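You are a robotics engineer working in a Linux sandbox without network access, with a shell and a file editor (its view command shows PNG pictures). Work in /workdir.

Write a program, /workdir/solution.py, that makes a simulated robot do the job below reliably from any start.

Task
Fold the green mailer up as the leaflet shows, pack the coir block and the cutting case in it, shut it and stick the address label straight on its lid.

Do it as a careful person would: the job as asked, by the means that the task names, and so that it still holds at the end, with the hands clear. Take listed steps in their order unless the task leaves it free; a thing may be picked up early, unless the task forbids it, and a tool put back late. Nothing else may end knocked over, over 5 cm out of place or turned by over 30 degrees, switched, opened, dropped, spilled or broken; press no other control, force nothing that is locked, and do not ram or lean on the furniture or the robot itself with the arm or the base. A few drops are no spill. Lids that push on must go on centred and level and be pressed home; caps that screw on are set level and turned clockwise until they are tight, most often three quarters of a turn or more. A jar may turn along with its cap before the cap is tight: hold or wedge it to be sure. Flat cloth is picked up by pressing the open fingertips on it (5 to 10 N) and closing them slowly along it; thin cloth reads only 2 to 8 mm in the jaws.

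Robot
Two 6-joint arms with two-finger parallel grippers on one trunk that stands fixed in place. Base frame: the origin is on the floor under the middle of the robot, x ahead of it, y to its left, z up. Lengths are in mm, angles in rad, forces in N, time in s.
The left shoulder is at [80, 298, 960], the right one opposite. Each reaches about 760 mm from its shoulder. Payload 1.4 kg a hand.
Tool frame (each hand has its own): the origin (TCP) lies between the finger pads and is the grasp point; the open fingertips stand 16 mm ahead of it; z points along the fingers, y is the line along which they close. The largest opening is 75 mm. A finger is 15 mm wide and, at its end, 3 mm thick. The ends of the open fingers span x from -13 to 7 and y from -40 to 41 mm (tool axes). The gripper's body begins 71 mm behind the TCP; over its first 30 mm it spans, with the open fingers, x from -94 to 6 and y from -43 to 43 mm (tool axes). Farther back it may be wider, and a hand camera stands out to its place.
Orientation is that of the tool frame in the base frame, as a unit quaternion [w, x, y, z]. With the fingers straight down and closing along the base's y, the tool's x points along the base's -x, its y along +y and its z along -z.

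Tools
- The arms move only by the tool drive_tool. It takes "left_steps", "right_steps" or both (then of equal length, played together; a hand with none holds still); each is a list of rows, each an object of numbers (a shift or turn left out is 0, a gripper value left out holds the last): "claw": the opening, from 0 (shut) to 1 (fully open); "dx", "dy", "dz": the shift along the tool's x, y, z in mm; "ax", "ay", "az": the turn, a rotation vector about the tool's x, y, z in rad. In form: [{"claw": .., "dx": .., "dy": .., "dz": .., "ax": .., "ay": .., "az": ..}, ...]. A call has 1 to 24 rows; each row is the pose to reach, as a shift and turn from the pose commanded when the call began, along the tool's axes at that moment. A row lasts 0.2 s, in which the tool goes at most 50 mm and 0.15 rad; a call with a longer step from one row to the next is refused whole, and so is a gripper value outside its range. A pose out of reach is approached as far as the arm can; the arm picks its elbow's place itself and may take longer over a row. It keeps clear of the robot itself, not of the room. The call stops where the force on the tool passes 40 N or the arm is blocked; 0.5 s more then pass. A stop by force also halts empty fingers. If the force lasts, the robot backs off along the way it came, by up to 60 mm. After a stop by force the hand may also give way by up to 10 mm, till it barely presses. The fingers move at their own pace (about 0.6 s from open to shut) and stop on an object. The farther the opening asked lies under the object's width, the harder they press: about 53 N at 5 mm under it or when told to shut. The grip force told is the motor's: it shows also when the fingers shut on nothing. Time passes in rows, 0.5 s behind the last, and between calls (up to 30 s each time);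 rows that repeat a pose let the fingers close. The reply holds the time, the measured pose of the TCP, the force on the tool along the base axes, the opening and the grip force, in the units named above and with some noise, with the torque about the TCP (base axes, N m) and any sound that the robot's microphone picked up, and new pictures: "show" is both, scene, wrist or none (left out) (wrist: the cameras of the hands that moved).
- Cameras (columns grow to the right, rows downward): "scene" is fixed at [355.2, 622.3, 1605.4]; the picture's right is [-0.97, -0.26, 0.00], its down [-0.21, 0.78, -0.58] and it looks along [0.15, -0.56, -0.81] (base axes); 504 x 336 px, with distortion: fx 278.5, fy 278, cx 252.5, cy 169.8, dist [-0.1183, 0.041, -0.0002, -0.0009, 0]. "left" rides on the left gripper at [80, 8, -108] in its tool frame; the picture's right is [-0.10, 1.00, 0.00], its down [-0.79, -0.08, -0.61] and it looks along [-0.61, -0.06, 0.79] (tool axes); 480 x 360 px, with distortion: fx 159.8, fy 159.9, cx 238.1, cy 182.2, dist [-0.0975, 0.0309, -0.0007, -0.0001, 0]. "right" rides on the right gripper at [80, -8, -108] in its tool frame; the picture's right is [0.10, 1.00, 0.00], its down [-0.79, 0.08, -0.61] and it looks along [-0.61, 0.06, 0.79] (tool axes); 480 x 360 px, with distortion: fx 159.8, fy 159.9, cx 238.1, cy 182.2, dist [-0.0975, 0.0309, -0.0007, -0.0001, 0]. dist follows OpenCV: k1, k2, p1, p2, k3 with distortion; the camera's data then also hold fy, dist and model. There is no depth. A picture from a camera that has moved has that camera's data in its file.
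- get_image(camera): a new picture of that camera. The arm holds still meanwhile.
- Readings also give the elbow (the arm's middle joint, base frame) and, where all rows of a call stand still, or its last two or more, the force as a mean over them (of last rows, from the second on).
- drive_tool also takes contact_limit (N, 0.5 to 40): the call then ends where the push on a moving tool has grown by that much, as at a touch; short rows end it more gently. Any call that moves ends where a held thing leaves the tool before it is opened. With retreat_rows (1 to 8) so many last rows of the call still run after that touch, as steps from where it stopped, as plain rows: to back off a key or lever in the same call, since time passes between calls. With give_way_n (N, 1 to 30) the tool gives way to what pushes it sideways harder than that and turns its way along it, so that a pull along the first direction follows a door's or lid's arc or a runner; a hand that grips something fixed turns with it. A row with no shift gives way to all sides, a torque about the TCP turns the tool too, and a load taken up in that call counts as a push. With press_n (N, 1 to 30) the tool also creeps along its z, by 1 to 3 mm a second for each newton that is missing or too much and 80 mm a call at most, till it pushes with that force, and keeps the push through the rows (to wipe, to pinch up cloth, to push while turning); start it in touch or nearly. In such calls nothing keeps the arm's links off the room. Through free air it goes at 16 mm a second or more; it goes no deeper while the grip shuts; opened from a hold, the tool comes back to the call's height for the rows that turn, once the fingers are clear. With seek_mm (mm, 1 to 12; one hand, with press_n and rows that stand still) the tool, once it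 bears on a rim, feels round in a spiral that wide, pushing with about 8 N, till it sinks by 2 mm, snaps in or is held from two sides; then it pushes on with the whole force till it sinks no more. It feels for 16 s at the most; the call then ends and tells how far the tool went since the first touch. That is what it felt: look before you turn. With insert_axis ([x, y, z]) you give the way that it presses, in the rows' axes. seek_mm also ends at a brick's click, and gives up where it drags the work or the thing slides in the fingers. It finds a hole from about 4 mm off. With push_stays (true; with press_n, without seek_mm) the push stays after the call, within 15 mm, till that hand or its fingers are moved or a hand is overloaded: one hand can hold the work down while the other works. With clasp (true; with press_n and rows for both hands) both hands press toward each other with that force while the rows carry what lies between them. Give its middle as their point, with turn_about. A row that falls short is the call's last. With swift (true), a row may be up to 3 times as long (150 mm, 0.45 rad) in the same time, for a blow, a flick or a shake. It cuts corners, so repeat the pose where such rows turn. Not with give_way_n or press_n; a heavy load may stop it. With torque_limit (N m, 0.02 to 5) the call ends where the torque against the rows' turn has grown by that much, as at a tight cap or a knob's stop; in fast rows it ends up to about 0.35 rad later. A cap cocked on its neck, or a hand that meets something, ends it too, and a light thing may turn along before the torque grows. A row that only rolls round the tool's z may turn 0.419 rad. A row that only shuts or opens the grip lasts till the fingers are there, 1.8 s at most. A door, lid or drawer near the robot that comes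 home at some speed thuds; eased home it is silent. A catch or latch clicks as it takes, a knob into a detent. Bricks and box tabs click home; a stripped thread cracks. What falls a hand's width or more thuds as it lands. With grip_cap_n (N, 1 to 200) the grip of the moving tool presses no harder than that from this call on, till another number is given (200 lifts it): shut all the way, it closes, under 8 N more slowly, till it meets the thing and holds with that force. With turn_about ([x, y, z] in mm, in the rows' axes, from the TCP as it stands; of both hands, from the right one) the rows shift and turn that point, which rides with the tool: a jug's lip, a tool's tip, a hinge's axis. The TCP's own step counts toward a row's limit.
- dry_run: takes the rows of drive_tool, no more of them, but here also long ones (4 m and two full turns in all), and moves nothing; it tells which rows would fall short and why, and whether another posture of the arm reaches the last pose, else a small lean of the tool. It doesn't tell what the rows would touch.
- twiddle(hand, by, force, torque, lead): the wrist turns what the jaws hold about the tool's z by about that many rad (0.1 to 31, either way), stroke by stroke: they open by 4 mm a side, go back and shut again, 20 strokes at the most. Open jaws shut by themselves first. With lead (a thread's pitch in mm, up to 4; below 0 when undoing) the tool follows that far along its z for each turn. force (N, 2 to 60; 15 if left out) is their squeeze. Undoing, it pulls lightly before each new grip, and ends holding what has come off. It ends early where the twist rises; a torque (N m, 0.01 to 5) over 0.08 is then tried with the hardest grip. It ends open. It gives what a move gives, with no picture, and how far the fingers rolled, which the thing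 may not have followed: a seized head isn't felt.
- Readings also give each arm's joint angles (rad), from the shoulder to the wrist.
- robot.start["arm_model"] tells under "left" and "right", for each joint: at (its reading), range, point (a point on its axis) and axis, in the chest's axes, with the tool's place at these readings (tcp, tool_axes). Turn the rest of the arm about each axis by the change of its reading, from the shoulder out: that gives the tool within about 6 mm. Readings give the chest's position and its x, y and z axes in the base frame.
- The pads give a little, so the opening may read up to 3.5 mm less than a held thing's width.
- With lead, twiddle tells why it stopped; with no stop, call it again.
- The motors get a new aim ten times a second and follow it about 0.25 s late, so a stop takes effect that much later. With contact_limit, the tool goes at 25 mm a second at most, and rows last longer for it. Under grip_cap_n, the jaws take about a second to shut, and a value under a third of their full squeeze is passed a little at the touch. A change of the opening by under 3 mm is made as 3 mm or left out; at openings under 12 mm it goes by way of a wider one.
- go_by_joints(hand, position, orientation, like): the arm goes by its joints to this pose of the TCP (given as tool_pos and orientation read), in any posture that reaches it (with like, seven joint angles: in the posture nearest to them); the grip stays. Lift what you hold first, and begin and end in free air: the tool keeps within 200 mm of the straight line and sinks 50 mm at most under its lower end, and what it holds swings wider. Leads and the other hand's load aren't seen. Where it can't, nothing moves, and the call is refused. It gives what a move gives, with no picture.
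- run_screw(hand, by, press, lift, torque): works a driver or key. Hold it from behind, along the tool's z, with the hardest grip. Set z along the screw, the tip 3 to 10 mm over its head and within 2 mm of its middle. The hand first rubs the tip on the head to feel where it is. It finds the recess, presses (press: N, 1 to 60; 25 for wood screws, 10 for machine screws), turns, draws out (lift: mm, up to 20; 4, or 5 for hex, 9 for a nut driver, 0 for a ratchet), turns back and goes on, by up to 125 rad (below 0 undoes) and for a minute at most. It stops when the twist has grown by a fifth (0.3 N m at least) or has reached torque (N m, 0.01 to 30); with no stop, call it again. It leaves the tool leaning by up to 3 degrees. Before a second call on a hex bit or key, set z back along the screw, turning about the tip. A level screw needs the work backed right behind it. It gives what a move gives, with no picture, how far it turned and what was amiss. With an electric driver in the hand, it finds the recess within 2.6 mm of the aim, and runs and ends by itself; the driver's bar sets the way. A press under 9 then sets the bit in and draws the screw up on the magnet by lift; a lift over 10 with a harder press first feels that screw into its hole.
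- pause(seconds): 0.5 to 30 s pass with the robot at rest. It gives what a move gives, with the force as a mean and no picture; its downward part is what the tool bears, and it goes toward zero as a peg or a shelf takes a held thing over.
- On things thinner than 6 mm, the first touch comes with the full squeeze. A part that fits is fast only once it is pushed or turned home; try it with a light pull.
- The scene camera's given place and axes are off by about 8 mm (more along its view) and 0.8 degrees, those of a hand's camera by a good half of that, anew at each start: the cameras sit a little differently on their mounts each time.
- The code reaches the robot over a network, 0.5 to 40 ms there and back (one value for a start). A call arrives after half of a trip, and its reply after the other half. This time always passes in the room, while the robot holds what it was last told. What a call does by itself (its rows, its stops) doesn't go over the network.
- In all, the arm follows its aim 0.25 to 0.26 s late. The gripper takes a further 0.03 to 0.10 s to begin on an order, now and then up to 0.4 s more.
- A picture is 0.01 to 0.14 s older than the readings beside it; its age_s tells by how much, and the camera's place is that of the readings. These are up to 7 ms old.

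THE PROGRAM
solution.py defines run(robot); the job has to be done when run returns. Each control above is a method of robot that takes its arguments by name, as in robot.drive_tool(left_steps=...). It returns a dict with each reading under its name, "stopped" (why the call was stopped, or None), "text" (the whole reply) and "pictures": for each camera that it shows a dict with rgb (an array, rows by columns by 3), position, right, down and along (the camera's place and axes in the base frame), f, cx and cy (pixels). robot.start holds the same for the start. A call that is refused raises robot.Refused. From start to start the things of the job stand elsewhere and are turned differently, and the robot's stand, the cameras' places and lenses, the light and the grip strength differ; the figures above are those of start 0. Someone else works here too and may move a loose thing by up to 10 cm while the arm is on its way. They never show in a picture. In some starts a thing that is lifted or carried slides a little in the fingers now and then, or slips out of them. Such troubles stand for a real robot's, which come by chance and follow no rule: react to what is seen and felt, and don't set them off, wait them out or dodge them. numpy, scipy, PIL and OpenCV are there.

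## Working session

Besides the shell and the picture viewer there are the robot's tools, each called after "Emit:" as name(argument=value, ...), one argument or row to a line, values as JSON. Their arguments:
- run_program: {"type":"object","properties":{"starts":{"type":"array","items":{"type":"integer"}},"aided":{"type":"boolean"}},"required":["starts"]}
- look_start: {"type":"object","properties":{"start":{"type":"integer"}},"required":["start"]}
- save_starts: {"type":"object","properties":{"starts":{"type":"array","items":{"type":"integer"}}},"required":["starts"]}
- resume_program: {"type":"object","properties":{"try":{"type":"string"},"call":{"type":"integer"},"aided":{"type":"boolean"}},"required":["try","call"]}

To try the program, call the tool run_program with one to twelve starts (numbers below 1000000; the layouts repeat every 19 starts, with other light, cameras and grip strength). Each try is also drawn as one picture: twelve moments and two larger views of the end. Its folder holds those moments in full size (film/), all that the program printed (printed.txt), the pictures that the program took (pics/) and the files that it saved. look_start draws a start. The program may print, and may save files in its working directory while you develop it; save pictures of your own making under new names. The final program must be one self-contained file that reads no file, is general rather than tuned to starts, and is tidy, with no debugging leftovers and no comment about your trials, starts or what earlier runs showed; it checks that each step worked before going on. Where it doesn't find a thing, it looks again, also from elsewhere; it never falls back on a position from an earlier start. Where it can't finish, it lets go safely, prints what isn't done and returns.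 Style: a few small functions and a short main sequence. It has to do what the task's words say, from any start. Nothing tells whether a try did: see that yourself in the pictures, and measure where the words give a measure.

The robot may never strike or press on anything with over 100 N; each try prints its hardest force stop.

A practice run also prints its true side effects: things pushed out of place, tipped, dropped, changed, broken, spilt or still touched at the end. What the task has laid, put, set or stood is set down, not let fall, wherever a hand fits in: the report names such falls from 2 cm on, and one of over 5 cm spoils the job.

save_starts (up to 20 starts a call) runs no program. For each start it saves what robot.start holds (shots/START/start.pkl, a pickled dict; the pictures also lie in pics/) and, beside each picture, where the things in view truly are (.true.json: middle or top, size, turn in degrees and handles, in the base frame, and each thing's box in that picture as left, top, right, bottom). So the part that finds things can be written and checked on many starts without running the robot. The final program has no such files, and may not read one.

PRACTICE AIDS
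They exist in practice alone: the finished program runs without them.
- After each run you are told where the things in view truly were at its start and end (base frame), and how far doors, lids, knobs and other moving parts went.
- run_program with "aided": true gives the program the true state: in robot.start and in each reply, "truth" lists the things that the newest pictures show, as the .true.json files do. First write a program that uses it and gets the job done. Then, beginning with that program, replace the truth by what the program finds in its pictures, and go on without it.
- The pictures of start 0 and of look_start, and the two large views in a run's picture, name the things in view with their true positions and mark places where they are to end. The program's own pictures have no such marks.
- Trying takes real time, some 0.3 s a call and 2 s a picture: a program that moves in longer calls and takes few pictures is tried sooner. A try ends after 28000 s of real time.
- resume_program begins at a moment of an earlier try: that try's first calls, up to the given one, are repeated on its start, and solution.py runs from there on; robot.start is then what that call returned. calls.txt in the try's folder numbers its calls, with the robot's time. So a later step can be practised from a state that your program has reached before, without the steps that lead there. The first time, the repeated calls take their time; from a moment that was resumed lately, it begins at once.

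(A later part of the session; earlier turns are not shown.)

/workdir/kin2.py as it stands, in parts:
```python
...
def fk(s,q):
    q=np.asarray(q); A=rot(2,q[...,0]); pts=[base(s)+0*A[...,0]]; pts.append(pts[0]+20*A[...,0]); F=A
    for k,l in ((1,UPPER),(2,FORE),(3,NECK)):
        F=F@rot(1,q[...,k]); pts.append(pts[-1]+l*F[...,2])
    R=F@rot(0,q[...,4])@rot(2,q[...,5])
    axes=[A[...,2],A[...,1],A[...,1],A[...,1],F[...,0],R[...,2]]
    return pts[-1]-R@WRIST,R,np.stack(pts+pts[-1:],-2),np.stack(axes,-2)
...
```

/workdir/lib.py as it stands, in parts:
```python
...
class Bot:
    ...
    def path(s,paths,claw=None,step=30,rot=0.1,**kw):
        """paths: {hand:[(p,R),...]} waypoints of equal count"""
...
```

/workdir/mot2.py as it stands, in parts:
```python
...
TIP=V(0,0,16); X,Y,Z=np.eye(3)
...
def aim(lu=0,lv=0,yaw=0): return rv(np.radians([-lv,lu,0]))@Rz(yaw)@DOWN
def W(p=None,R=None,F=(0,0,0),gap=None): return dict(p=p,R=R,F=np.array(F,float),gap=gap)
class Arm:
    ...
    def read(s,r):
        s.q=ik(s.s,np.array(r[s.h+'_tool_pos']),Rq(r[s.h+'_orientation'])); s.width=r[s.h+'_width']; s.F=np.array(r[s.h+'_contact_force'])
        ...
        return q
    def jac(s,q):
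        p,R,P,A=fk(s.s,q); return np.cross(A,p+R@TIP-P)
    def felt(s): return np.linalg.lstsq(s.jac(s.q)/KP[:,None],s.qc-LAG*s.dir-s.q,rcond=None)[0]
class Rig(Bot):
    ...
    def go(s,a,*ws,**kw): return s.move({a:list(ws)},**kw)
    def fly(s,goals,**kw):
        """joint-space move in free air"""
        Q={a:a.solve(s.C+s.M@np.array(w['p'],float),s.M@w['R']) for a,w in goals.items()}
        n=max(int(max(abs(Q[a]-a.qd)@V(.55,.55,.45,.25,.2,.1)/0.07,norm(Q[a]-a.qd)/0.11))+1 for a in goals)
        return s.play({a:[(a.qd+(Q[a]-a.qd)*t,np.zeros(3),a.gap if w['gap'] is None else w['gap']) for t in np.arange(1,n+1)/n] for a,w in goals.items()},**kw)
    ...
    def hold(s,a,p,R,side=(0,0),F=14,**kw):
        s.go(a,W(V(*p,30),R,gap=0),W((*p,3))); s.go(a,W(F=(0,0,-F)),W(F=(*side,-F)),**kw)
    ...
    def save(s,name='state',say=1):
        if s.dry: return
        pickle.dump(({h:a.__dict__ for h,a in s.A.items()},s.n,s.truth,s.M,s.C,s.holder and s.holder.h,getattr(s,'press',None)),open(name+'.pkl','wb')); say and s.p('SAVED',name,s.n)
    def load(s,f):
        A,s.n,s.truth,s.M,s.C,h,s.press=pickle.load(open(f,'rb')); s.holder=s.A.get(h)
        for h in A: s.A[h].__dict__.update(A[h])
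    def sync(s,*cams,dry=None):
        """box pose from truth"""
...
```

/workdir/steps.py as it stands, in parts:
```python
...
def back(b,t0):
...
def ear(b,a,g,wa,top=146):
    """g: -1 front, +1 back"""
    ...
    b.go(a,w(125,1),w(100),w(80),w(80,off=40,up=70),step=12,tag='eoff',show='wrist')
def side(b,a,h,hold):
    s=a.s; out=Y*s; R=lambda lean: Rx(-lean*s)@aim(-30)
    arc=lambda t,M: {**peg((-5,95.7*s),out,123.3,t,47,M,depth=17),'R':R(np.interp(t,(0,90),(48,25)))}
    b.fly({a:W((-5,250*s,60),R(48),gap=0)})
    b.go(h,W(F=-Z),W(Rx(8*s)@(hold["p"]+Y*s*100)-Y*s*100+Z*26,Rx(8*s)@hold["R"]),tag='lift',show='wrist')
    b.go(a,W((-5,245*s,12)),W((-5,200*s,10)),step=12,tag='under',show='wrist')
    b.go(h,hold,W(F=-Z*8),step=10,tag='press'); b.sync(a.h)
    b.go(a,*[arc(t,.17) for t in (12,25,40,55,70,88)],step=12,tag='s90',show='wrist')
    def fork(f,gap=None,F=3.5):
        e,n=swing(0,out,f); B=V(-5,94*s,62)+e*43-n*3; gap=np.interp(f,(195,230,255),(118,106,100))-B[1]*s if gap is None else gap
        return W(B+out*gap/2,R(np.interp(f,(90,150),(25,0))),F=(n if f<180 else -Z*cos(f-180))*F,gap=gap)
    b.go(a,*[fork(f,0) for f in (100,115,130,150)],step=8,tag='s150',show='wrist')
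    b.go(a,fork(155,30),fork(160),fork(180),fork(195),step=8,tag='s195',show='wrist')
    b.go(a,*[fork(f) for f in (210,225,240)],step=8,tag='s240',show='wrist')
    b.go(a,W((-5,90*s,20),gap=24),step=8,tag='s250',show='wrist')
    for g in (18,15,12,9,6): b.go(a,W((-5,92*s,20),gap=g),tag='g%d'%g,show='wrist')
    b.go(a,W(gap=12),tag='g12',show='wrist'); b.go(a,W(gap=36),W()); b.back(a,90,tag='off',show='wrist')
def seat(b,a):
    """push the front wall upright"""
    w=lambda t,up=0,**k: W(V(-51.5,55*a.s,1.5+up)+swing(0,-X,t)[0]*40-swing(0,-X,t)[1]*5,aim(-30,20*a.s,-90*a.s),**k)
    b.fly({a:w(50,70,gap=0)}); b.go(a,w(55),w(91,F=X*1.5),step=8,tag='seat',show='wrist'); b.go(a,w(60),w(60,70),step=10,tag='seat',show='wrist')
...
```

```bash
cd /workdir && cat kin2.py dry.py scan.py ll sheet.py vis.py && ./dry.py
```

```text
from lib import *
UPPER,FORE,NECK,WRIST=264.,252.3,74.,V(-44,0,-166.6)
LO=np.radians([-150,-88,3,-74,-88,-118]); HI=np.radians([150,118,161,102,88,118])
def base(s): return V(60,300*s,960)
def rot(k,a):
    a=np.asarray(a,float); R=np.zeros(a.shape+(3,3)); i,j=(k+1)%3,(k+2)%3
    R[...,k,k]=1; R[...,i,i]=R[...,j,j]=np.cos(a); R[...,j,i]=np.sin(a); R[...,i,j]=-np.sin(a); return R
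def fk(s,q):
    q=np.asarray(q); A=rot(2,q[...,0]); pts=[base(s)+0*A[...,0]]; pts.append(pts[0]+20*A[...,0]); F=A
    for k,l in ((1,UPPER),(2,FORE),(3,NECK)):
        F=F@rot(1,q[...,k]); pts.append(pts[-1]+l*F[...,2])
    R=F@rot(0,q[...,4])@rot(2,q[...,5])
    axes=[A[...,2],A[...,1],A[...,1],A[...,1],F[...,0],R[...,2]]
    return pts[-1]-R@WRIST,R,np.stack(pts+pts[-1:],-2),np.stack(axes,-2)
def ik(s,p,R):
    w=p+R@WRIST-base(s); q0=np.arctan2(w[...,1],w[...,0]); T=rot(2,-q0)@R; z=T[...,2]
    d=np.arctan2(z[...,0],z[...,2])%(2*np.pi); q4=-np.arcsin(z[...,1].clip(-1,1))
    r=np.hypot(w[...,0],w[...,1])-20-NECK*np.sin(d); h=w[...,2]-NECK*np.cos(d)
    c=(r*r+h*h-UPPER**2-FORE**2)/(2*UPPER*FORE); q2=np.arccos(c.clip(-1,1))-np.maximum(c-1,0)
    q1=np.arctan2(r,h)-np.arctan2(FORE*np.sin(q2),UPPER+FORE*np.cos(q2))
    T=rot(0,-q4)@rot(1,-d)@T
    return np.stack([q0,q1,q2,d-q1-q2,q4,np.arctan2(T[...,1,0],T[...,0,0])],-1)
def margin(q): return np.degrees(np.minimum(q-LO,HI-q))
def room(s,q):
    p,R,P,_=fk(s,q); X=np.stack([p+R@V(84,0,-116),p+R@V(-36,0,-57),p+R@V(-20,0,-4),P[...,4,:]],-2)
    return (np.hypot((X[...,0]-159).clip(0),(abs(X[...,2]-824.5)-23.5).clip(0))-V(24,76,52,40)).min(-1)
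if __name__=='__main__':
    for n in (0,3,7):
        st=pickle.load(open(f'/workdir/shots/{n}/start.pkl','rb'))
        for h,s in (('left',1),('right',-1)):
            k=Kin(st['arm_model'][h])
            for q in (k.at,V(.3,.9,1.3,-.5,1.,1.2),V(-.3,.5,2,.5,2.5,-1.5)):
                p,R=k.fk(q)[:2]; m=ik(s,p,R); print(h,np.degrees(q),np.degrees(m),np.linalg.norm(fk(s,m)[0]-p).round(3))
#!/usr/bin/env python3
"""offline check of solution.py: joint margins, hand-hand and hand-table clearance, hand vs folded mailer (b.ang)"""
import sys,pickle,os,runpy
sys.path.insert(0,'/workdir')
from mot2 import *
from box import panels
from scipy.spatial import ConvexHull
def box(x,y,h): return np.array([(a,b,16-c) for a in x for b in y for c in h],float)
NAMES='tip+ fin+ tip- fin- plate motor cam stalk wrist fore'.split()
def parts(w):
    out=[]
    for g in (1,-1):
        f=lambda h,x,t: box((x,5),(g*w/2,g*(w/2+t)),(h,))
        out+=[np.vstack([f(0,-6,2.5),f(22,-24,5.5)]),np.vstack([f(22,-24,5.5),f(45,-48,15),f(65,-72,23),f(77,-95,23)])]
    return out+[box((-98,6),(-43,43),(77,100)),box((-72,-16),(-28,28),(100,225)),box((65,100),(-18,18),(112,152)),box((-16,70),(-5,5),(130,140))]
def dense(H):
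    i,j=np.triu_indices(len(H),1); return np.vstack([H[i]+(H[j]-H[i])*t for t in (0,.2,.4,.6,.8,1)])
def hand(a,q,gap):
    p,R,P,A=fk(a.s,q+a.off); Hs=[p+H@R.T for H in parts(gap)]
    cube=lambda c,r: c+r*np.array([(x,y,z) for x in(-1,1) for y in(-1,1) for z in(-1,1)])
    Hs+=[np.vstack([cube(P[4]+A[4]*40,26),cube(P[4]+A[4]*62,26)]),np.vstack([cube(P[3],28),cube(P[2],28)])]
    return [H@a.B.T+a.t for H in Hs]
def dist(Xp,H):
    E=ConvexHull(H).equations; return (Xp@E[:,:3].T+E[:,3]).max(1).min()
def gap(A,B):
    Xp=np.vstack([dense(H) for H in A]); return min(dist(Xp,H) for H in B)
def dry(s,qs,tag):
    N=len(next(iter(qs.values()))); g=1e9; low={a:1e9 for a in qs}; mar={a:(1e9,0) for a in qs}; hit={a:(99,'') for a in qs}; body={a:min(room(a.s,q[0]) for q in qs[a]) for a in qs}
    ang=getattr(s,'ang',None)
    if ang is not None: PP={k:s.C+v@s.M.T for k,v in panels(ang,fill=True).items() if k not in getattr(s,'skip',())}
    for i in list(range(0,N,2))+[N-1]:
        st={a:(qs[a][i][0],qs[a][i][2]) if a in qs else (a.qd,a.gap) for a in s.A.values()}
        H={a:hand(a,*st[a]) for a in st}; g=min(g,gap(H[s.L],H[s.R]),gap(H[s.R],H[s.L]))
        for a in qs:
            low[a]=min(low[a],min(h[:,2].min() for h in H[a][4:])-735)
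            m=margin(st[a][0]); mar[a]=min(mar[a],(m.min(),m.argmin()))
            if ang is not None:
                for n,h in zip(NAMES,H[a]):
                    E=ConvexHull(h).equations
                    for k,v in PP.items():
                        if v[:,2].max()>742: hit[a]=min(hit[a],((v@E[:,:3].T+E[:,3]).max(1).min()-1.5,n+'/'+k))
    for a in qs: a.q=a.qd
    print(f'{tag:8s} gap {g:4.0f}',*[f'| {a.h[0]} {s.here(a).round().astype(int)} low {low[a]:.0f} mar {mar[a][0]:.0f}(j{mar[a][1]})'+(f' BODY {body[a]:.0f}' if body[a]<25 else '')+(f' near {hit[a][0]:.0f} {hit[a][1]}' if hit[a][0]<15 else '') for a in qs])
class Fake: start=pickle.load(open('/workdir/shots/0/start.pkl','rb'))
if __name__=='__main__':
    Rig.dry=staticmethod(dry); os.chdir('/workdir/tmp'); runpy.run_path('/workdir/solution.py')['run'](Fake())
"""scan(step, xs, ys, yaws): joint margin / body room of a step over box poses"""
import sys; sys.path.insert(0,'/workdir')
from steps import *
import os; os.chdir('/workdir/tmp')
class Fake: start=pickle.load(open('/workdir/shots/0/start.pkl','rb'))
def rec(s,qs,tag):
    for a in qs:
        Q=np.array([q[0] for q in qs[a]]); a.q=a.qd
        if a in s.seen: m=margin(Q); s.m=min(s.m,(m.min(),a.h[0]+str(m.min(0).argmin()))); s.r_=min(s.r_,room(a.s,Q).min())
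        s.seen.add(a)
Rig.dry=staticmethod(rec)
def scan(step,xs,ys,yaws):
    for x in xs:
        print('x',x,'yaw',*[f'{w:9d}' for w in yaws])
        for y in ys:
            o=[]
            for w in yaws:
                b=Rig(Fake()); b.C=V(x,y,735); b.M=Rz(w); b.m=(99,''); b.r_=99; b.seen=set(); step(b); o.append(f'{b.m[0]:3.0f}{b.m[1]:2s}/{b.r_:3.0f}')
            print(f'   y{y:5d}',*o)
#!/bin/bash
d=$(ls -d /workdir/runs/* | sort -V | tail -1); [ -n "$1" ] && d=$(ls -d /workdir/runs/$1* | tail -1); echo $d; cut -c1-220 $d/log.txt | sed 's/  */ /g; s/\[ /[/g'
#!/usr/bin/env python3
"""sheet.py RUN cam [cols] [scale] [from] [to] [crop x0 y0 x1 y1] -> tmp/c.png"""
import sys,glob,cv2,numpy as np,os
run=sorted(glob.glob(f'/workdir/runs/{sys.argv[1]}*'))[-1] if sys.argv[1]!='last' else max(glob.glob('/workdir/runs/*'),key=lambda p:int(os.path.basename(p).split('_')[0]))
cam=sys.argv[2]; a=sys.argv[3:]
cols=int(a[0]) if a else 4; sc=float(a[1]) if len(a)>1 else 0.7
lo=int(a[2]) if len(a)>2 else 0; hi=int(a[3]) if len(a)>3 else 9999
fs=[f for f in sorted(glob.glob(run+'/pics/*.png')) if any(c in os.path.basename(f) for c in cam.split(',')) and lo<=int(os.path.basename(f).split('_')[0])<=hi]
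ims=[]
for f in fs:
    im=cv2.imread(f)
    if len(a)>4: x0,y0,x1,y1=map(int,a[4:8]); im=im[y0:y1,x0:x1]
    else: im=cv2.copyMakeBorder(im,0,360-im.shape[0],0,504-im.shape[1],0)
    im=cv2.resize(im,None,fx=sc,fy=sc,interpolation=cv2.INTER_AREA if sc<1 else cv2.INTER_CUBIC)
    cv2.putText(im,os.path.basename(f)[:-4],(3,14),0,0.5,(0,255,255),1); ims.append(im)
while len(ims)%cols: ims.append(ims[0]*0)
if not ims: ims=[np.zeros((8,8,3),np.uint8)]*cols
cv2.imwrite('/workdir/tmp/c.png',np.vstack([np.hstack(ims[i:i+cols]) for i in range(0,len(ims),cols)]))
print(run,len(fs))
import numpy as np, cv2, json
from lib import *
def load(path):
    c=json.load(open(path+'.json')); c['rgb']=cv2.imread(path+'.png')[:,:,::-1].copy(); return c
def campose(c):
    R=np.array([c['right'],c['down'],c['along']],float).T
    return np.array(c['position'],float),Rot.from_matrix(R).as_matrix()
def proj(c,X,pose=None):
    p,R=pose or campose(c); Y=(np.asarray(X,float)-p)@R
    z=np.maximum(Y[...,2],1e-3); x=Y[...,0]/z; y=Y[...,1]/z; k1,k2,p1,p2,k3=c['dist']; r2=x*x+y*y
    g=1+k1*r2+k2*r2*r2
    return np.stack([c['f']*(x*g+2*p1*x*y+p2*(r2+2*x*x))+c['cx'],c['fy']*(y*g+p1*(r2+2*y*y)+2*p2*x*y)+c['cy']],-1)
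def rays(c,px,pose=None):
    p,R=pose or campose(c); px=np.asarray(px,float); xd=(px[...,0]-c['cx'])/c['f']; yd=(px[...,1]-c['cy'])/c['fy']
    k1,k2,p1,p2,k3=c['dist']; rd=np.hypot(xd,yd)+1e-9; x,y=xd,yd
    for i in range(8):
        r2=x*x+y*y; xx=xd-(2*p1*x*y+p2*(r2+2*x*x)); yy=yd-(p1*(r2+2*y*y)+2*p2*x*y); rd=np.hypot(xx,yy)+1e-9; r=np.sqrt(r2)+1e-9
        r=r-(r*(1+k1*r*r+k2*r**4)-rd)/(1+3*k1*r*r+5*k2*r**4); x=xx*r/rd; y=yy*r/rd
    return np.stack([x,y,np.ones_like(x)],-1)@R.T
def onplane(c,px,z,pose=None):
    p,R=pose or campose(c); d=rays(c,px,(p,R)); return p+d*((z-p[2])/d[...,2])[...,None]
def rectify(c,o,M,ur,vr,s,pose=None):
    u,v=np.meshgrid(np.arange(ur[0],ur[1],1/s),np.arange(vr[1],vr[0],-1/s))
    X=o+u[...,None]*M[:,0]+v[...,None]*M[:,1]; px=proj(c,X,pose).astype(np.float32)
    return cv2.remap(c['rgb'],px[...,0],px[...,1],cv2.INTER_CUBIC)
from scipy.ndimage import map_coordinates
from scipy.optimize import least_squares
def greenness(rgb):
    f=rgb.astype(np.float32); return (f[...,1]-np.maximum(f[...,0],f[...,2]))/(f[...,1]+15)
def sample(img,px):
    px=px.astype(np.float32); sh=px.shape[:-1]
    o=cv2.remap(img,px[...,0].reshape(sh[0],-1),px[...,1].reshape(sh[0],-1),cv2.INTER_LINEAR,borderMode=cv2.BORDER_REPLICATE)
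    return o.reshape(sh+img.shape[2:])
def find_edges(c,px,n,reach):
    """offset along n (px) of the nearest green-to-pale edge"""
    f=c['rgb'].astype(np.float32); t=np.arange(-reach-3,reach+3.1,0.5)
    prof=sample(f,px[:,None]+n[:,None]*t[None,:,None]); g=greenness(prof); br=prof[...,0]
    a,b=slice(0,-10),slice(10,None)
    ok=(g[:,a]>0.13)&(g[:,b]<0.09)&(br[:,b]>1.25*br[:,a])
    grad=np.gradient(br,axis=1)[:,5:-5]
    sc=np.where(ok,grad,0)*np.exp(-0.5*(t[5:-5]/(reach+1))**2); k=sc.argmax(1); i=np.arange(len(px))
    k=np.clip(k,1,sc.shape[1]-2); y0,y1,y2=grad[i,k-1],grad[i,k],grad[i,k+1]
    off=t[5:-5][k]+0.5*np.clip(0.5*(y0-y2)/np.minimum(y0-2*y1+y2,-1e-3),-1,1)
    h,w=f.shape[:2]
    return off,(sc.max(1)>1)&(px[:,0]>3)&(px[:,0]<w-4)&(px[:,1]>3)&(px[:,1]<h-4)
HALF=[[(-98.6,0),(-103.4,8.5),(-110,10.5),(-110,93)],[(-108,93),(-106.3,116),(-92.3,140),(-58,140)],[(-53,143),(-53,155.5)],[(-49.2,157),(-46,219),(-10,219)],
 [(10,219),(46,219),(49.2,157)],[(53,155.5),(53,143)],[(58,140),(92.3,140),(106.3,116),(107.5,100)],[(116,97),(118.6,103.4),(131.7,118.3),(154.3,134.3),(186,134.3),(202.2,88)],
 [(212,80),(241.7,80),(250.7,77.6),(258.6,71),(263,60),(263,0)]]
def outline(step=4):
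    P=[];N=[]
    for H in HALF:
        H=np.array(H,float)
        for a,b in zip(H,H[1:]):
            L=np.linalg.norm(b-a); n=max(1,int(L/step)); t=(np.arange(n)+.5)/n; d=(b-a)/L
            P.append(a+t[:,None]*(b-a)); N.append(np.tile([-d[1],d[0]],(n,1)))
    P=np.vstack(P);N=np.vstack(N); P=np.vstack([P,P*[1,-1]]);N=np.vstack([N,N*[1,-1]])
    return np.c_[P,np.full(len(P),3.)],np.c_[N,np.zeros(len(N))]
def upd(po,x): return po[0]+x[:3],rv(x[3:]/200)@po[1]
def meas(c,po,P,N,reach):
    px=proj(c,P,po); t=proj(c,P+np.cross([0,0,1],N)*0.5,po)-px; n=np.c_[t[:,1],-t[:,0]]; n/=np.linalg.norm(n,axis=1)[:,None]+1e-9
    n*=np.sign(((proj(c,P+N*0.5,po)-px)*n).sum(1))[:,None]
    off,ok=find_edges(c,px,n,reach); ok&=((P-po[0])@po[1])[:,2]>30
    return px+n*off[:,None],n,ok
def fit_flat(c,po,P=None,N=None,reaches=(20,20,12,12,8,5,3,2)):
    if P is None: P,N=outline()
    p0=po
    for reach in reaches:
        q,n,ok=meas(c,po,P,N,reach)
        def f(x):
            u=upd(po,x); return np.r_[((proj(c,P[ok],u)-q[ok])*n[ok]).sum(1),(u[0]-p0[0])*0.02*reach,lg(u[1]@p0[1].T)*200*0.01*reach]
        r=least_squares(f,np.zeros(6),loss='soft_l1',f_scale=reach/8,max_nfev=10)
        po=upd(po,r.x)
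    return po,ok.sum(),np.median(abs(r.fun))
lean     gap   95 | r [ 22 -92  14] low 41 mar 69(j1) near 2 plate/lid
g9       gap   95 | r [ 22 -92  10] low 32 mar 69(j1) near 5 plate/Rwing
l43      gap   95 | r [ 22 -92  10] low 24 mar 70(j1) near 10 plate/Rwing
l46      gap   95 | r [ 22 -92  10] low 16 mar 70(j1) near 12 plate/front
l49      gap   95 | r [ 22 -92  10] low 8 mar 67(j3) near 7 plate/front
l52      gap   95 | r [ 22 -92  10] low 0 mar 61(j3) near 2 plate/front
```

```bash
cd /workdir && cat runs/046_start0/log.txt | cut -c1-220; ls runs/047_start0; cat runs/047_start0/log.txt | cut -c1-220
```

```text
95 lift l [ 52  76 213] d [-1  1 -2] f [-0.2 -0.5  0.7] w 2.0
    back:73 Rfront ear:81 Rback ear:88 | box [413 139 762] 25.0 tilt 18
96 under r [  -5 -200   10] d [ 3 -1  9] f [ 1.2  1.9 -1.6] w 0.0
    Rfront ear:81 Rback ear:88 back:73 | box [411 138 761] 25.0 tilt 18
97 press l [ 52  50 182] d [ 0  2 -5] f [-0.6  1.  -6.5] w 2.0
98 pic right Rinner:6 Rwall top:6 Router:12 Rfront ear:81 Rback ear:88 back:88 | box [409 137 737] 25.0 tilt 0
sync [409.  136.8 735. ] 24.8
99 s90 r [  -5 -103  108] d [-1  5  1] f [0.2 1.  0.1] w 0.0
    Rinner:6 Rwall top:7 Router:84 Rfront ear:88 Rback ear:89 front:82 back:88 | box [409 137 737] 25.0 tilt 0
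100 s150 r [ -5 -58  86] d [-3  8 -4] f [-0.3  0.7 -1.7] w 0.0
    Rinner:13 Rwall top:57 Rfront ear:90 Router:90 Rback ear:90 front:82 back:88 | box [409 137 736] 25.0 tilt 0
101 s195 r [ -5 -85  54] d [-8  5 -6] f [ 0.7 -1.1 -2.4] w 66.7
    Rinner:37 Rwall top:78 Rfront ear:92 Router:85 Rback ear:89 front:83 back:88 | box [409 137 736] 25.0 tilt 0
102 s240 r [ -5 -87  26] d [-5  6 -2] f [ 0.9 -0.8 -2. ] w 33.7
    Rinner:58 Rfront ear:90 Router:90 Rwall top:90 Rback ear:90 front:83 back:88 | box [409 137 736] 25.0 tilt 0
103 s250 r [ -5 -90  20] d [-3  4  3] f [ 1.9 -0.4 -2.2] w 24.1
    Rfront ear:90 Rinner:71 Router:90 Rwall top:90 Rback ear:90 front:84 back:88 | box [409 137 736] 25.0 tilt 0
104 g18 r [ -5 -92  20] d [-3  4  4] f [ 2.1 -0.7 -2.3] w 18.2
    Rfront ear:90 Rinner:88 Router:90 Rwall top:79 Rback ear:90 front:84 back:88 | box [409 137 736] 25.0 tilt 0
105 g15 r [ -5 -92  20] d [-2  3  5] f [ 2.1 -0.3 -2.5] w 15.2 stopped in row 1 (right hand): the held thing left the tool; the commanded pose is now the measured one
    Rinner:101 Rfront ear:89 Router:89 Rwall top:72 Rback ear:89 front:84 back:88 | box [410 137 737] 25.0 tilt 0
106 g15 r [ -5 -92  20] d [-1  2  4] f [ 1.6 -0.3 -2. ] w 15.2
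    Rinner:100 Rfront ear:89 Router:89 Rwall top:72 Rback ear:89 front:84 back:88 | box [410 137 737] 25.0 tilt 0
107 g12 r [ -5 -92  20] d [1 0 3] f [ 0.4 -0.2 -1. ] w 12.5
    Rinner:108 Router:90 Rfront ear:90 Rwall top:70 Rback ear:90 front:84 back:88 | box [411 138 736] 25.0 tilt 0
108 g9 r [ -5 -92  20] d [1 0 3] f [ 0.4 -0.1 -1. ] w 9.2
    Rinner:110 Router:90 Rfront ear:90 Rwall top:70 Rback ear:90 front:84 back:88 | box [411 138 737] 25.0 tilt 0
109 g6 r [ -5 -92  20] d [1 0 3] f [ 0.5 -0.  -1.1] w 8.6
    Rinner:110 Router:90 Rfront ear:90 Rwall top:70 Rback ear:90 front:84 back:88 | box [411 138 737] 25.0 tilt 0
110 g12 r [ -5 -92  20] d [1 0 3] f [ 0.5 -0.  -1.1] w 11.6
    Rinner:109 Router:90 Rfront ear:90 Rwall top:70 Rback ear:90 front:84 back:88 | box [411 138 736] 25.0 tilt 0
112 off r [-50 -92  98] d [ 0  0 -2] f [-0.4  0.1  0.7] w 36.0
    Rwall top:70 Rfront ear:90 Rinner:109 Router:90 Rback ear:90 front:84 | box [411 138 736] 25.0 tilt 0
SAVED s8 112
113.pkl
114.pkl
115.pkl
116.pkl
calls.txt
film
film.png
log.txt
pics
printed.txt
solution.py
113 over r [ -5 -92  66] d [2 1 2] f [-0.1  0.2 -0. ] w 0.0
    Rinner:66 Rwall top:49 Rfront ear:81 Router:50 Rback ear:88 front:84 back:88 | box [411 138 737] 25.0 tilt 0
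114 N5 r [ -5 -92  62] d [0 1 0] f [-0.2 -0.3 -4.8] w 0.0
    Rinner:68 Rwall top:51 Rfront ear:84 Router:51 Rback ear:88 front:83 back:88 | box [411 138 737] 25.0 tilt 0
115 N10 r [ -5 -92  62] d [-3  2 -2] f [-0.5 -0.6 -9.3] w 0.0
    Rinner:70 Rwall top:49 Rfront ear:85 Router:52 Rback ear:88 front:83 back:88 | box [411 138 737] 25.0 tilt 0
116 N15 r [ -5 -92  62] d [-4  3 -4] f [ -0.7  -1.1 -13.7] w 0.0
    Rinner:74 Rwall top:45 Rfront ear:87 Router:53 Rback ear:88 front:84 back:88 | box [411 138 737] 25.0 tilt 0
117 N20 r [ -5 -92  62] d [3 8 3] f [ -1.2  -2.1 -19. ] w 0.0 stops so far: 1 stopped in row 2 (right hand): the arm was blocked; the commanded pose is now the measured one
    Rinner:72 Rwall top:45 Rfront ear:83 Router:54 Rback ear:88 front:84 back:88 | box [411 138 737] 25.0 tilt 0
```

```bash
cd /workdir && python3 - <<'E'
import re
s=open('mot2.py').read()
s=s.replace("    def jac(s,q):\n        p,R,P,A=fk(s.s,q); return np.cross(A,p+R@TIP-P)","    lever=np.zeros(3)\n    def jac(s,q):\n        p,R,P,A=fk(s.s,q); return np.cross(A,p+R@(TIP+s.lever)-P)")
open('mot2.py','w').write(s)
E
cat > solution.py <<'E'
import sys
sys.path.insert(0,'/workdir')
from steps import *
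def run(robot):
    b=Rig(robot); b.load('/workdir/runs/046_start0/107.pkl'); a=b.R; s=-1
    b.ang=dict(front=84,back=88); b.skip=()
    b.go(a,W((0,92*s,20),aim(-41),gap=12),W((20,92*s,16)),step=6,tag='lean',show='wrist')
    b.go(a,W((20,92*s,7),aim(-41),gap=10),W(),step=6,tag='g9',show='wrist')
    a.lever=V(6,0,-85)
    for l in (44,47):
        b.go(a,W((20,92*s,7),aim(-l)),W(),tag='l%d'%l,show='wrist')
    for N in (5,10,15,18):
        b.go(a,W(F=-Z*N),tag='N%d'%N,show='wrist')
E
./dry.py
```

```text
lean     gap   93 | r [ 20 -92  16] low 35 mar 70(j1) near 8 plate/Rwing
g9       gap   95 | r [ 20 -92   7] low 26 mar 69(j1) near 8 plate/Rwing
l44      gap   95 | r [ 20 -92   7] low 18 mar 70(j1) near 12 plate/front
l47      gap   95 | r [ 20 -92   7] low 10 mar 70(j3) near 7 plate/front
N5       gap   95 | r [ 20 -92   7] low 10 mar 70(j3) near 7 plate/front
N10      gap   95 | r [ 20 -92   7] low 10 mar 70(j3) near 7 plate/front
N15      gap   95 | r [ 20 -92   7] low 10 mar 70(j3) near 7 plate/front
N18      gap   95 | r [ 20 -92   7] low 10 mar 70(j3) near 7 plate/front
```

Emit:
resume_program(
  try="046_start0",
  call=107,
  aided=true,
)

```text
start 0: the program crashed; ended at 235 s after 8 calls; force stops 0; side effects: swap box flap is still touched; swap box right side is still touched; swap box right inner is still touched; picture: runs/048_start0/film.png
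truly, at the start (base frame, mm): green mailer middle [463.0, 121.0, 736.0], turned -82.0 degrees; coir block middle [461.0, 426.0, 743.0], turned -86.0 degrees; green mailer inside top [467.0, 121.0, 738.0], turned -82.0 degrees; cutting case middle [566.0, 416.0, 743.0], turned 76.0 degrees; address label middle [530.0, -239.0, 810.0], turned -115.0 degrees; green mailer right front ear middle [399.0, -3.0, 736.0], turned to -0.0 degrees (shut 90.0, open 0.0); green mailer front wall middle [383.0, 110.0, 736.0], turned to 0.0 degrees (shut 90.0, open 0.0); green mailer right outer wall middle [480.0, -3.0, 736.0], turned to -0.0 degrees (shut 90.0, open 0.0); green mailer left front ear middle [369.0, 224.0, 736.0], turned to -0.0 degrees (shut 90.0, open 0.0); green mailer right wall top middle [484.0, -36.0, 736.0], turned to -0.0 degrees (shut 90.0, open 0.0); green mailer right inner wall middle [488.0, -68.0, 736.0], turned to -0.0 degrees (shut 90.0, open 0.0); green mailer left wall top middle [442.0, 278.0, 736.0], turned to -0.0 degrees (shut 90.0, open 0.0); green mailer left inner wall middle [438.0, 310.0, 736.0], turned to -0.0 degrees (shut 90.0, open 0.0); green mailer left outer wall middle [446.0, 245.0, 736.0], turned to -0.0 degrees (shut 90.0, open 0.0); green mailer right back ear middle [557.0, 18.0, 736.0], turned to 0.0 degrees (shut 90.0, open 0.0); green mailer left back ear middle [527.0, 245.0, 736.0], turned to 0.0 degrees (shut 90.0, open 0.0)
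truly, at the end (base frame, mm): green mailer middle [418.0, 141.0, 737.0], turned -65.0 degrees; coir block middle [461.0, 426.0, 743.0], turned -86.0 degrees; green mailer inside top [422.0, 142.0, 739.0], turned -65.0 degrees; cutting case middle [566.0, 416.0, 743.0], turned 76.0 degrees; address label middle [530.0, -239.0, 810.0], turned -115.0 degrees; green mailer right outer wall middle [459.0, 54.0, 767.0], turned to 89.6 degrees (shut 90.0, open 0.0); green mailer right inner wall middle [456.0, 60.0, 768.0], turned to 91.0 degrees (shut 90.0, open 0.0); green mailer right back ear middle [483.0, 69.0, 765.0], turned to 89.4 degrees (shut 90.0, open 0.0); green mailer right wall top middle [457.0, 57.0, 796.0], turned to 88.6 degrees (shut 90.0, open 0.0); green mailer right front ear middle [430.0, 44.0, 766.0], turned to 89.4 degrees (shut 90.0, open 0.0); green mailer tuck flap middle [462.0, 161.0, 922.0], turned to -1.0 degrees (shut 90.0, open 0.0); green mailer left lid wing middle [418.0, 258.0, 846.0], turned to 1.2 degrees (shut 90.0, open 0.0); green mailer right lid wing middle [508.0, 66.0, 846.0], turned to 0.4 degrees (shut 90.0, open 0.0); green mailer lid middle [463.0, 162.0, 846.0], turned to 1.6 degrees (shut 90.0, open 0.0); green mailer back wall middle [465.0, 162.0, 767.0], turned to 90.1 degrees (shut 90.0, open 0.0); green mailer front wall middle [371.0, 119.0, 766.0], turned to 88.4 degrees (shut 90.0, open 0.0)
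truly, parts that move: green mailer right front ear turns from 90 (shut) to 0 (open) degrees: -0 at the start, -0 to 91.7 on the way, 89.4 at the end; green mailer front wall turns from 90 (shut) to 0 (open) degrees: 0 at the start, 0 to 88.4 on the way, 88.4 at the end; green mailer right outer wall turns from 90 (shut) to 0 (open) degrees: -0 at the start, -0 to 90.4 on the way, 89.6 at the end; green mailer left front ear turns from 90 (shut) to 0 (open) degrees: -0 at the start, -0 to -0 on the way, -0 at the end; green mailer right wall top turns from 90 (shut) to 0 (open) degrees: -0 at the start, -0 to 89.7 on the way, 88.6 at the end; green mailer right inner wall turns from 90 (shut) to 0 (open) degrees: -0 at the start, -0 to 107.9 on the way, 91 at the end; green mailer left wall top turns from 90 (shut) to 0 (open) degrees: -0 at the start, -0 to -0 on the way, -0 at the end; green mailer left inner wall turns from 90 (shut) to 0 (open) degrees: -0 at the start, -0 to -0 on the way, -0 at the end
Traceback (most recent call last):
  File "solution.py", line 13, in run
    b.go(a,W(F=-Z*N),tag='N%d'%N,show='wrist')
    ~~~~^^^^^^^^^^^^^^^^^^^^^^^^^^^^^^^^^^^^^^
  File "/workdir/mot2.py", line 102, in go
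    def go(s,a,*ws,**kw): return s.move({a:list(ws)},**kw)
                                 ~~~~~~^^^^^^^^^^^^^^^^^^^
  File "/workdir/mot2.py", line 101, in move
    return s.play(qs,**kw)
           ~~~~~~^^^^^^^^^
  File "/workdir/mot2.py", line 71, in play
    if 'held thing left' not in r['stopped']: raise RuntimeError(r['stopped'])
                                              ^^^^^^^^^^^^^^^^^^^^^^^^^^^^^^^^
RuntimeError: stopped in row 1 (right hand): the arm was blocked; the commanded pose is now the measured one
```

```bash
cd /workdir && ./ll; ./sheet.py last right 3 0.8
```

```text
/workdir/runs/048_start0
108 lean r [20 -92 16] d [0 0 -2] f [-0.6 -0.1 0.9] w 11.6
 Router:90 Rinner:107 Rback ear:90 Rfront ear:90 Rwall top:72 back:90 front:84 | box [416 140 737] 25.0 tilt 0
109 g9 r [20 -92 7] d [2 0 2] f [0.1 -0.1 -0.2] w 10.2
 Router:90 Rinner:104 Rback ear:90 Rfront ear:89 Rwall top:76 back:90 front:84 | box [416 140 737] 25.0 tilt 0
110 l44 r [20 -92 7] d [5 2 6] f [-0.4 -0.1 -0.8] w 9.9 heard: click
 Router:90 Rinner:99 Rback ear:90 Rfront ear:89 Rwall top:81 back:90 front:87 | box [417 140 737] 25.0 tilt 0
111 l47 r [20 -92 7] d [8 3 9] f [0.1 0. -1.5] w 9.9
 Router:90 Rinner:99 Rback ear:90 Rwall top:81 Rfront ear:90 back:90 front:88 | box [417 140 737] 25.0 tilt 0
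112 N5 r [20 -92 7] d [7 2 8] f [-0.6 0. -5.8] w 9.9
 Router:90 Rinner:98 Rback ear:90 Rwall top:82 Rfront ear:90 back:90 front:88 | box [416 140 737] 25.0 tilt 0
113 N10 r [20 -92 7] d [6 4 7] f [-1.6 -0.3 -10.1] w 9.9
 Router:90 Rinner:95 Rback ear:90 Rwall top:85 Rfront ear:89 back:90 front:88 | box [416 140 737] 25.0 tilt 0
114 N15 r [20 -92 7] d [4 4 5] f [-1.7 -0.4 -14.7] w 9.9
 Router:90 Rinner:94 Rback ear:89 Rwall top:86 Rfront ear:89 back:90 front:88 | box [416 140 737] 25.0 tilt 0
115 N18 r [20 -92 7] d [10 2 10] f [-2.4 0.1 -18.1] w 9.9 stops so far: 1 stopped in row 1 (right hand): the arm was blocked; the commanded pose is now the measured one
 Router:90 Rinner:91 Rback ear:89 Rwall top:89 Rfront ear:89 back:90 front:88 | box [418 141 737] 25.0 tilt 0
/workdir/runs/048_start0 9
```

View /workdir/runs/048_start0/film.png

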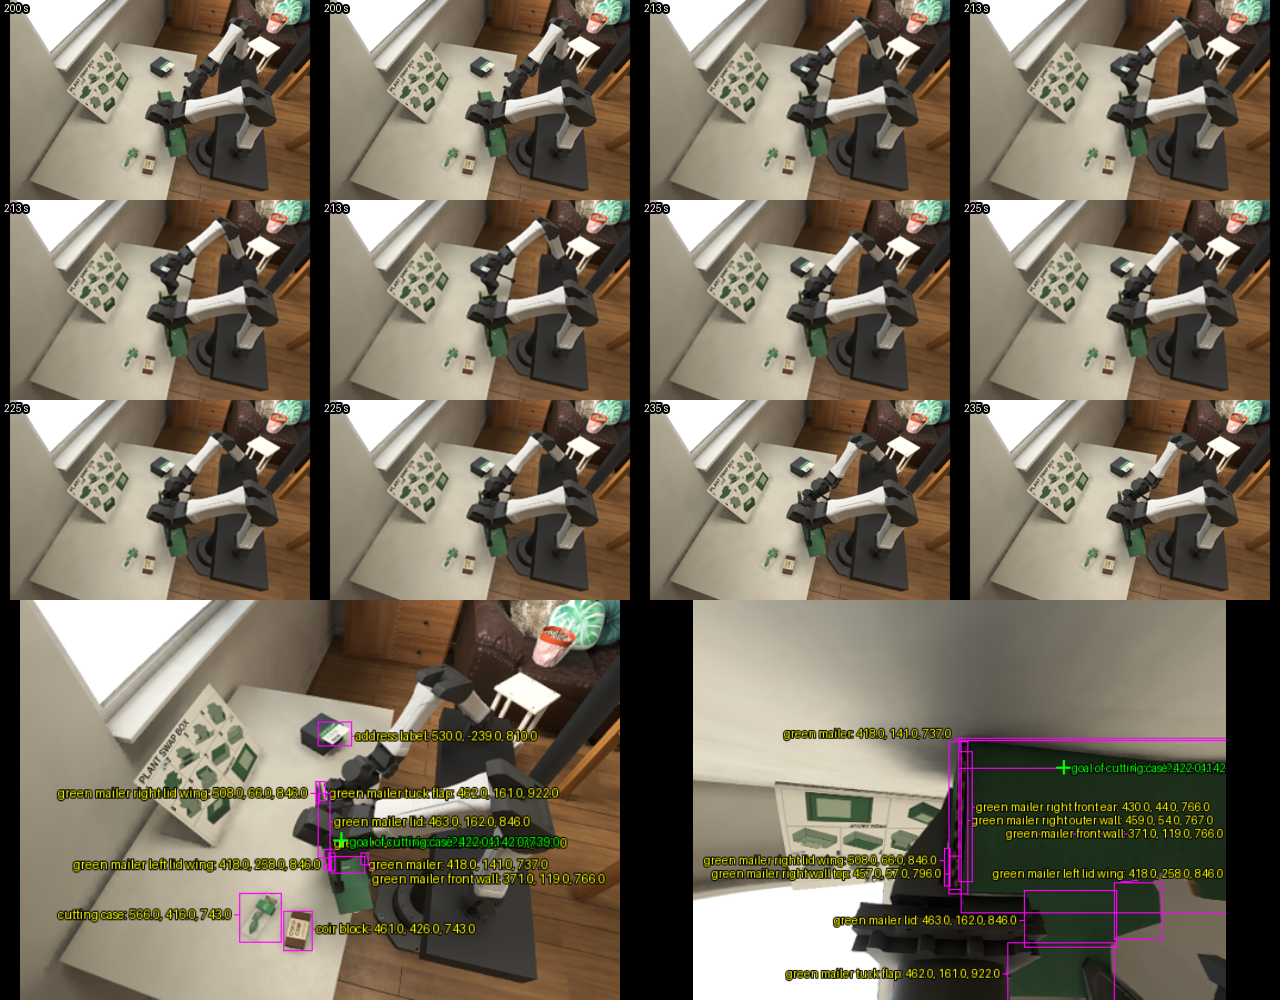

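```bash
cd /workdir; tail -12 runs/048_start0/calls.txt | cut -c1-250
```

```text
104 221.5 s drive_tool
105 223.2 s drive_tool
106 223.9 s drive_tool
107 225.3 s drive_tool
108 227.3 s drive_tool
109 229.1 s drive_tool
110 230.1 s drive_tool
111 231.0 s drive_tool
112 231.9 s drive_tool
113 232.9 s drive_tool
114 233.8 s drive_tool
115 235.0 s drive_tool
```

```bash
cd /workdir && python3 - <<'E'
s=open('steps.py').read()
a=s.index("    for g in (18,15,12,9,6)"); b=s.index("def seat")
s=s[:a]+"""    b.go(a,W((0,92*s,20),aim(-41),gap=18),W(gap=14),W((20,92*s,16),gap=12),step=6,tag='lean',show='wrist')
    b.go(a,W((20,92*s,7),gap=10),W(),step=6,tag='g10',show='wrist'); a.lever=V(6,0,-85)
    b.go(a,W(R=aim(-44)),W(F=-Z*4),W(F=-Z*8),W(F=-Z*12),tag='click',show='wrist')
    b.go(a,W(),W((10,92*s,25),aim(-35),gap=16),tag='eased',show='wrist'); a.lever=V(0,0,0)
def grab(a,**k): return W((0,92*a.s,30),aim(-25),**k)
"""+s[b:]
a=s.index("    b.go(h,W(F=-Z),W(Rx(8*s)"); b=s.index("    b.go(a,W((-5,245*s,12))")
s=s[:a]+"    b.go(h,W(F=-Z),W(Rx(tilt*s)@(hold['p']+Y*s*100)-Y*s*100+Z*lift,Rx(tilt*s)@hold['R']),tag='lift',show='wrist')\n"+s[b:]
s=s.replace("def side(b,a,h,hold):","def side(b,a,h,hold,tilt=8,lift=26):")
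open('steps.py','w').write(s)
E
cat > solution.py <<'E'
import sys
sys.path.insert(0,'/workdir')
from steps import *
def run(robot):
    b=Rig(robot); b.load('/workdir/runs/048_start0/112.pkl'); L,R=b.L,b.R; s=-1
    b.ang=dict(front=88,back=90); b.skip=()
    b.go(R,W(),W((10,92*s,25),aim(-35),gap=24),tag='eased',show='wrist'); R.lever=V(0,0,0)
    b.sync('right'); b.go(R,grab(R),W(gap=0),W(),W(F=-Z*3),tag='grab',show='wrist')
    b.go(L,W(gap=40),W()); b.back(L,80,tag='free',show='wrist')
    b.fly({L:W((0,260,200),aim(-20,30,60))})
    b.C=V(430,110,735); b.M=Rz(-6); b.go(R,grab(R),grab(R,F=-Z*8),step=12,tag='carry',show='wrist'); b.sync('right','left')
    b.save('s9')
    ear(b,L,-1,89); ear(b,L,1,90); b.save('s10')
E
./dry.py
```

```text
eased    gap   91 | r [ 10 -92  25] low 10 mar 70(j3) near 2 plate/Rwing
grab     gap   91 | r [  0 -92  30] low 74 mar 61(j2) near -5 plate/Rwing
         gap   92 | l [ 56  49 182] low 164 mar 35(j4) near 0 fin-/flap
free     gap   92 | l [ 57 115 227] low 164 mar 31(j4) near 14 tip-/flap
         gap  160 | l [  0 260 200] low 208 mar 32(j4)
carry    gap  205 | r [  0 -92  30] low 89 mar 59(j3) near -13 plate/lid
         gap  141 | l [-74 191 105] low 126 mar 38(j2)
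ear      gap  100 | l [-69 129  15] low 36 mar 26(j2) near 8 tip-/Lfear
e50      gap   97 | l [-26 121  16] low 30 mar 27(j2) near -4 fin+/Lfear
e90      gap   84 | l [-14  97  16] low 27 mar 51(j2) near 2 fin+/Lfear
etop     gap   60 | l [-26  64  16] low 28 mar 46(j5) near 6 fin+/front
eoff     gap   62 | l [-21 138  86] low 28 mar 47(j5) near 8 fin+/Lfear
         gap  122 | l [ 74 191 106] low 99 mar 43(j4)
ear      gap   95 | l [ 69 129  16] low 27 mar 43(j4) near -3 fin+/Lbear
e50      gap   92 | l [ 26 121  16] low 21 mar 46(j4) near -3 tip+/Lbear
e90      gap   86 | l [14 97 16] low 19 mar 48(j4) near 9 plate/Lfear
etop     gap   46 | l [26 64 16] low 22 mar 34(j5) near 3 plate/Lwing
eoff     gap   51 | l [ 21 138  86] low 21 mar 38(j5) near 3 plate/Lfear
```

```bash
cd /workdir && sed -i 's/def grab(a,\*\*k): return W((0,92\*a.s,30),aim(-25),\*\*k)/def grab(a,**k): return W((-5,92*a.s,30),aim(-36),**k)/' steps.py && sed -i 's/W((10,92\*s,25),aim(-35),gap=24)/W((5,92*s,20),aim(-38),gap=24)/' solution.py && ./dry.py | head -6
```

```text
eased    gap   93 | r [  5 -92  20] low 10 mar 70(j3) near 4 plate/front
grab     gap   88 | r [ -5 -92  30] low 62 mar 74(j1) near 13 fin+/flap
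         gap   88 | l [ 56  49 182] low 164 mar 35(j4) near 0 fin-/flap
free     gap   88 | l [ 57 115 227] low 164 mar 31(j4) near 14 tip-/flap
         gap  161 | l [  0 260 200] low 208 mar 32(j4)
carry    gap  204 | r [ -5 -92  30] low 62 mar 60(j4) near -9 plate/lid
```

Emit:
resume_program(
  try="048_start0",
  call=112,
  aided=true,
)

```text
start 0: the program ran to its end; ended at 278 s after 23 calls; force stops 0; side effects: swap box left dust is still touched; swap box right side is still touched; swap box right inner is still touched; picture: runs/049_start0/film.png
truly, at the start (base frame, mm): green mailer middle [463.0, 121.0, 736.0], turned -82.0 degrees; coir block middle [461.0, 426.0, 743.0], turned -86.0 degrees; green mailer inside top [467.0, 121.0, 738.0], turned -82.0 degrees; cutting case middle [566.0, 416.0, 743.0], turned 76.0 degrees; address label middle [530.0, -239.0, 810.0], turned -115.0 degrees; green mailer right front ear middle [399.0, -3.0, 736.0], turned to -0.0 degrees (shut 90.0, open 0.0); green mailer front wall middle [383.0, 110.0, 736.0], turned to 0.0 degrees (shut 90.0, open 0.0); green mailer right outer wall middle [480.0, -3.0, 736.0], turned to -0.0 degrees (shut 90.0, open 0.0); green mailer left front ear middle [369.0, 224.0, 736.0], turned to -0.0 degrees (shut 90.0, open 0.0); green mailer right wall top middle [484.0, -36.0, 736.0], turned to -0.0 degrees (shut 90.0, open 0.0); green mailer right inner wall middle [488.0, -68.0, 736.0], turned to -0.0 degrees (shut 90.0, open 0.0); green mailer left wall top middle [442.0, 278.0, 736.0], turned to -0.0 degrees (shut 90.0, open 0.0); green mailer left inner wall middle [438.0, 310.0, 736.0], turned to -0.0 degrees (shut 90.0, open 0.0); green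 mailer left outer wall middle [446.0, 245.0, 736.0], turned to -0.0 degrees (shut 90.0, open 0.0); green mailer right back ear middle [557.0, 18.0, 736.0], turned to 0.0 degrees (shut 90.0, open 0.0); green mailer left back ear middle [527.0, 245.0, 736.0], turned to 0.0 degrees (shut 90.0, open 0.0)
truly, at the end (base frame, mm): green mailer middle [425.0, 115.0, 740.0], turned -96.0 degrees; coir block middle [461.0, 426.0, 743.0], turned -86.0 degrees; green mailer inside top [429.0, 115.0, 741.0], turned -96.0 degrees; cutting case middle [566.0, 416.0, 743.0], turned 76.0 degrees; address label middle [530.0, -239.0, 810.0], turned -115.0 degrees; green mailer right front ear middle [386.0, 26.0, 766.0], turned to 89.5 degrees (shut 90.0, open 0.0); green mailer right inner wall middle [416.0, 26.0, 768.0], turned to 98.2 degrees (shut 90.0, open 0.0); green mailer right outer wall middle [415.0, 19.0, 767.0], turned to 90.0 degrees (shut 90.0, open 0.0); green mailer left lid wing middle [491.0, 211.0, 852.0], turned to -5.0 degrees (shut 90.0, open 0.0); green mailer right wall top middle [416.0, 22.0, 796.0], turned to 82.2 degrees (shut 90.0, open 0.0); green mailer right back ear middle [445.0, 19.0, 765.0], turned to 89.5 degrees (shut 90.0, open 0.0); green mailer left back ear middle [488.0, 224.0, 771.0], turned to 1.0 degrees (shut 90.0, open 0.0); green mailer front wall middle [373.0, 120.0, 770.0], turned to 88.5 degrees (shut 90.0, open 0.0); green mailer right lid wing middle [467.0, 1.0, 845.0], turned to 0.4 degrees (shut 90.0, open 0.0); green mailer back wall middle [477.0, 109.0, 769.0], turned to 89.6 degrees (shut 90.0, open 0.0); green mailer left outer wall middle [438.0, 240.0, 744.0], turned to -0.1 degrees (shut 90.0, open 0.0)
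truly, parts that move: green mailer right front ear turns from 90 (shut) to 0 (open) degrees: -0 at the start, -0 to 89.9 on the way, 89.5 at the end; green mailer front wall turns from 90 (shut) to 0 (open) degrees: 0 at the start, 0 to 88.5 on the way, 88.5 at the end; green mailer right outer wall turns from 90 (shut) to 0 (open) degrees: -0 at the start, -0 to 90.4 on the way, 90 at the end; green mailer left front ear turns from 90 (shut) to 0 (open) degrees: -0 at the start, -8.1 to -0 on the way, -7.8 at the end; green mailer right wall top turns from 90 (shut) to 0 (open) degrees: -0 at the start, -0 to 83.4 on the way, 82.2 at the end; green mailer right inner wall turns from 90 (shut) to 0 (open) degrees: -0 at the start, -0 to 107.9 on the way, 98.2 at the end; green mailer left wall top turns from 90 (shut) to 0 (open) degrees: -0 at the start, -0.1 to -0 on the way, -0.1 at the end; green mailer left inner wall turns from 90 (shut) to 0 (open) degrees: -0 at the start, -0.3 to -0 on the way, -0.3 at the end
```

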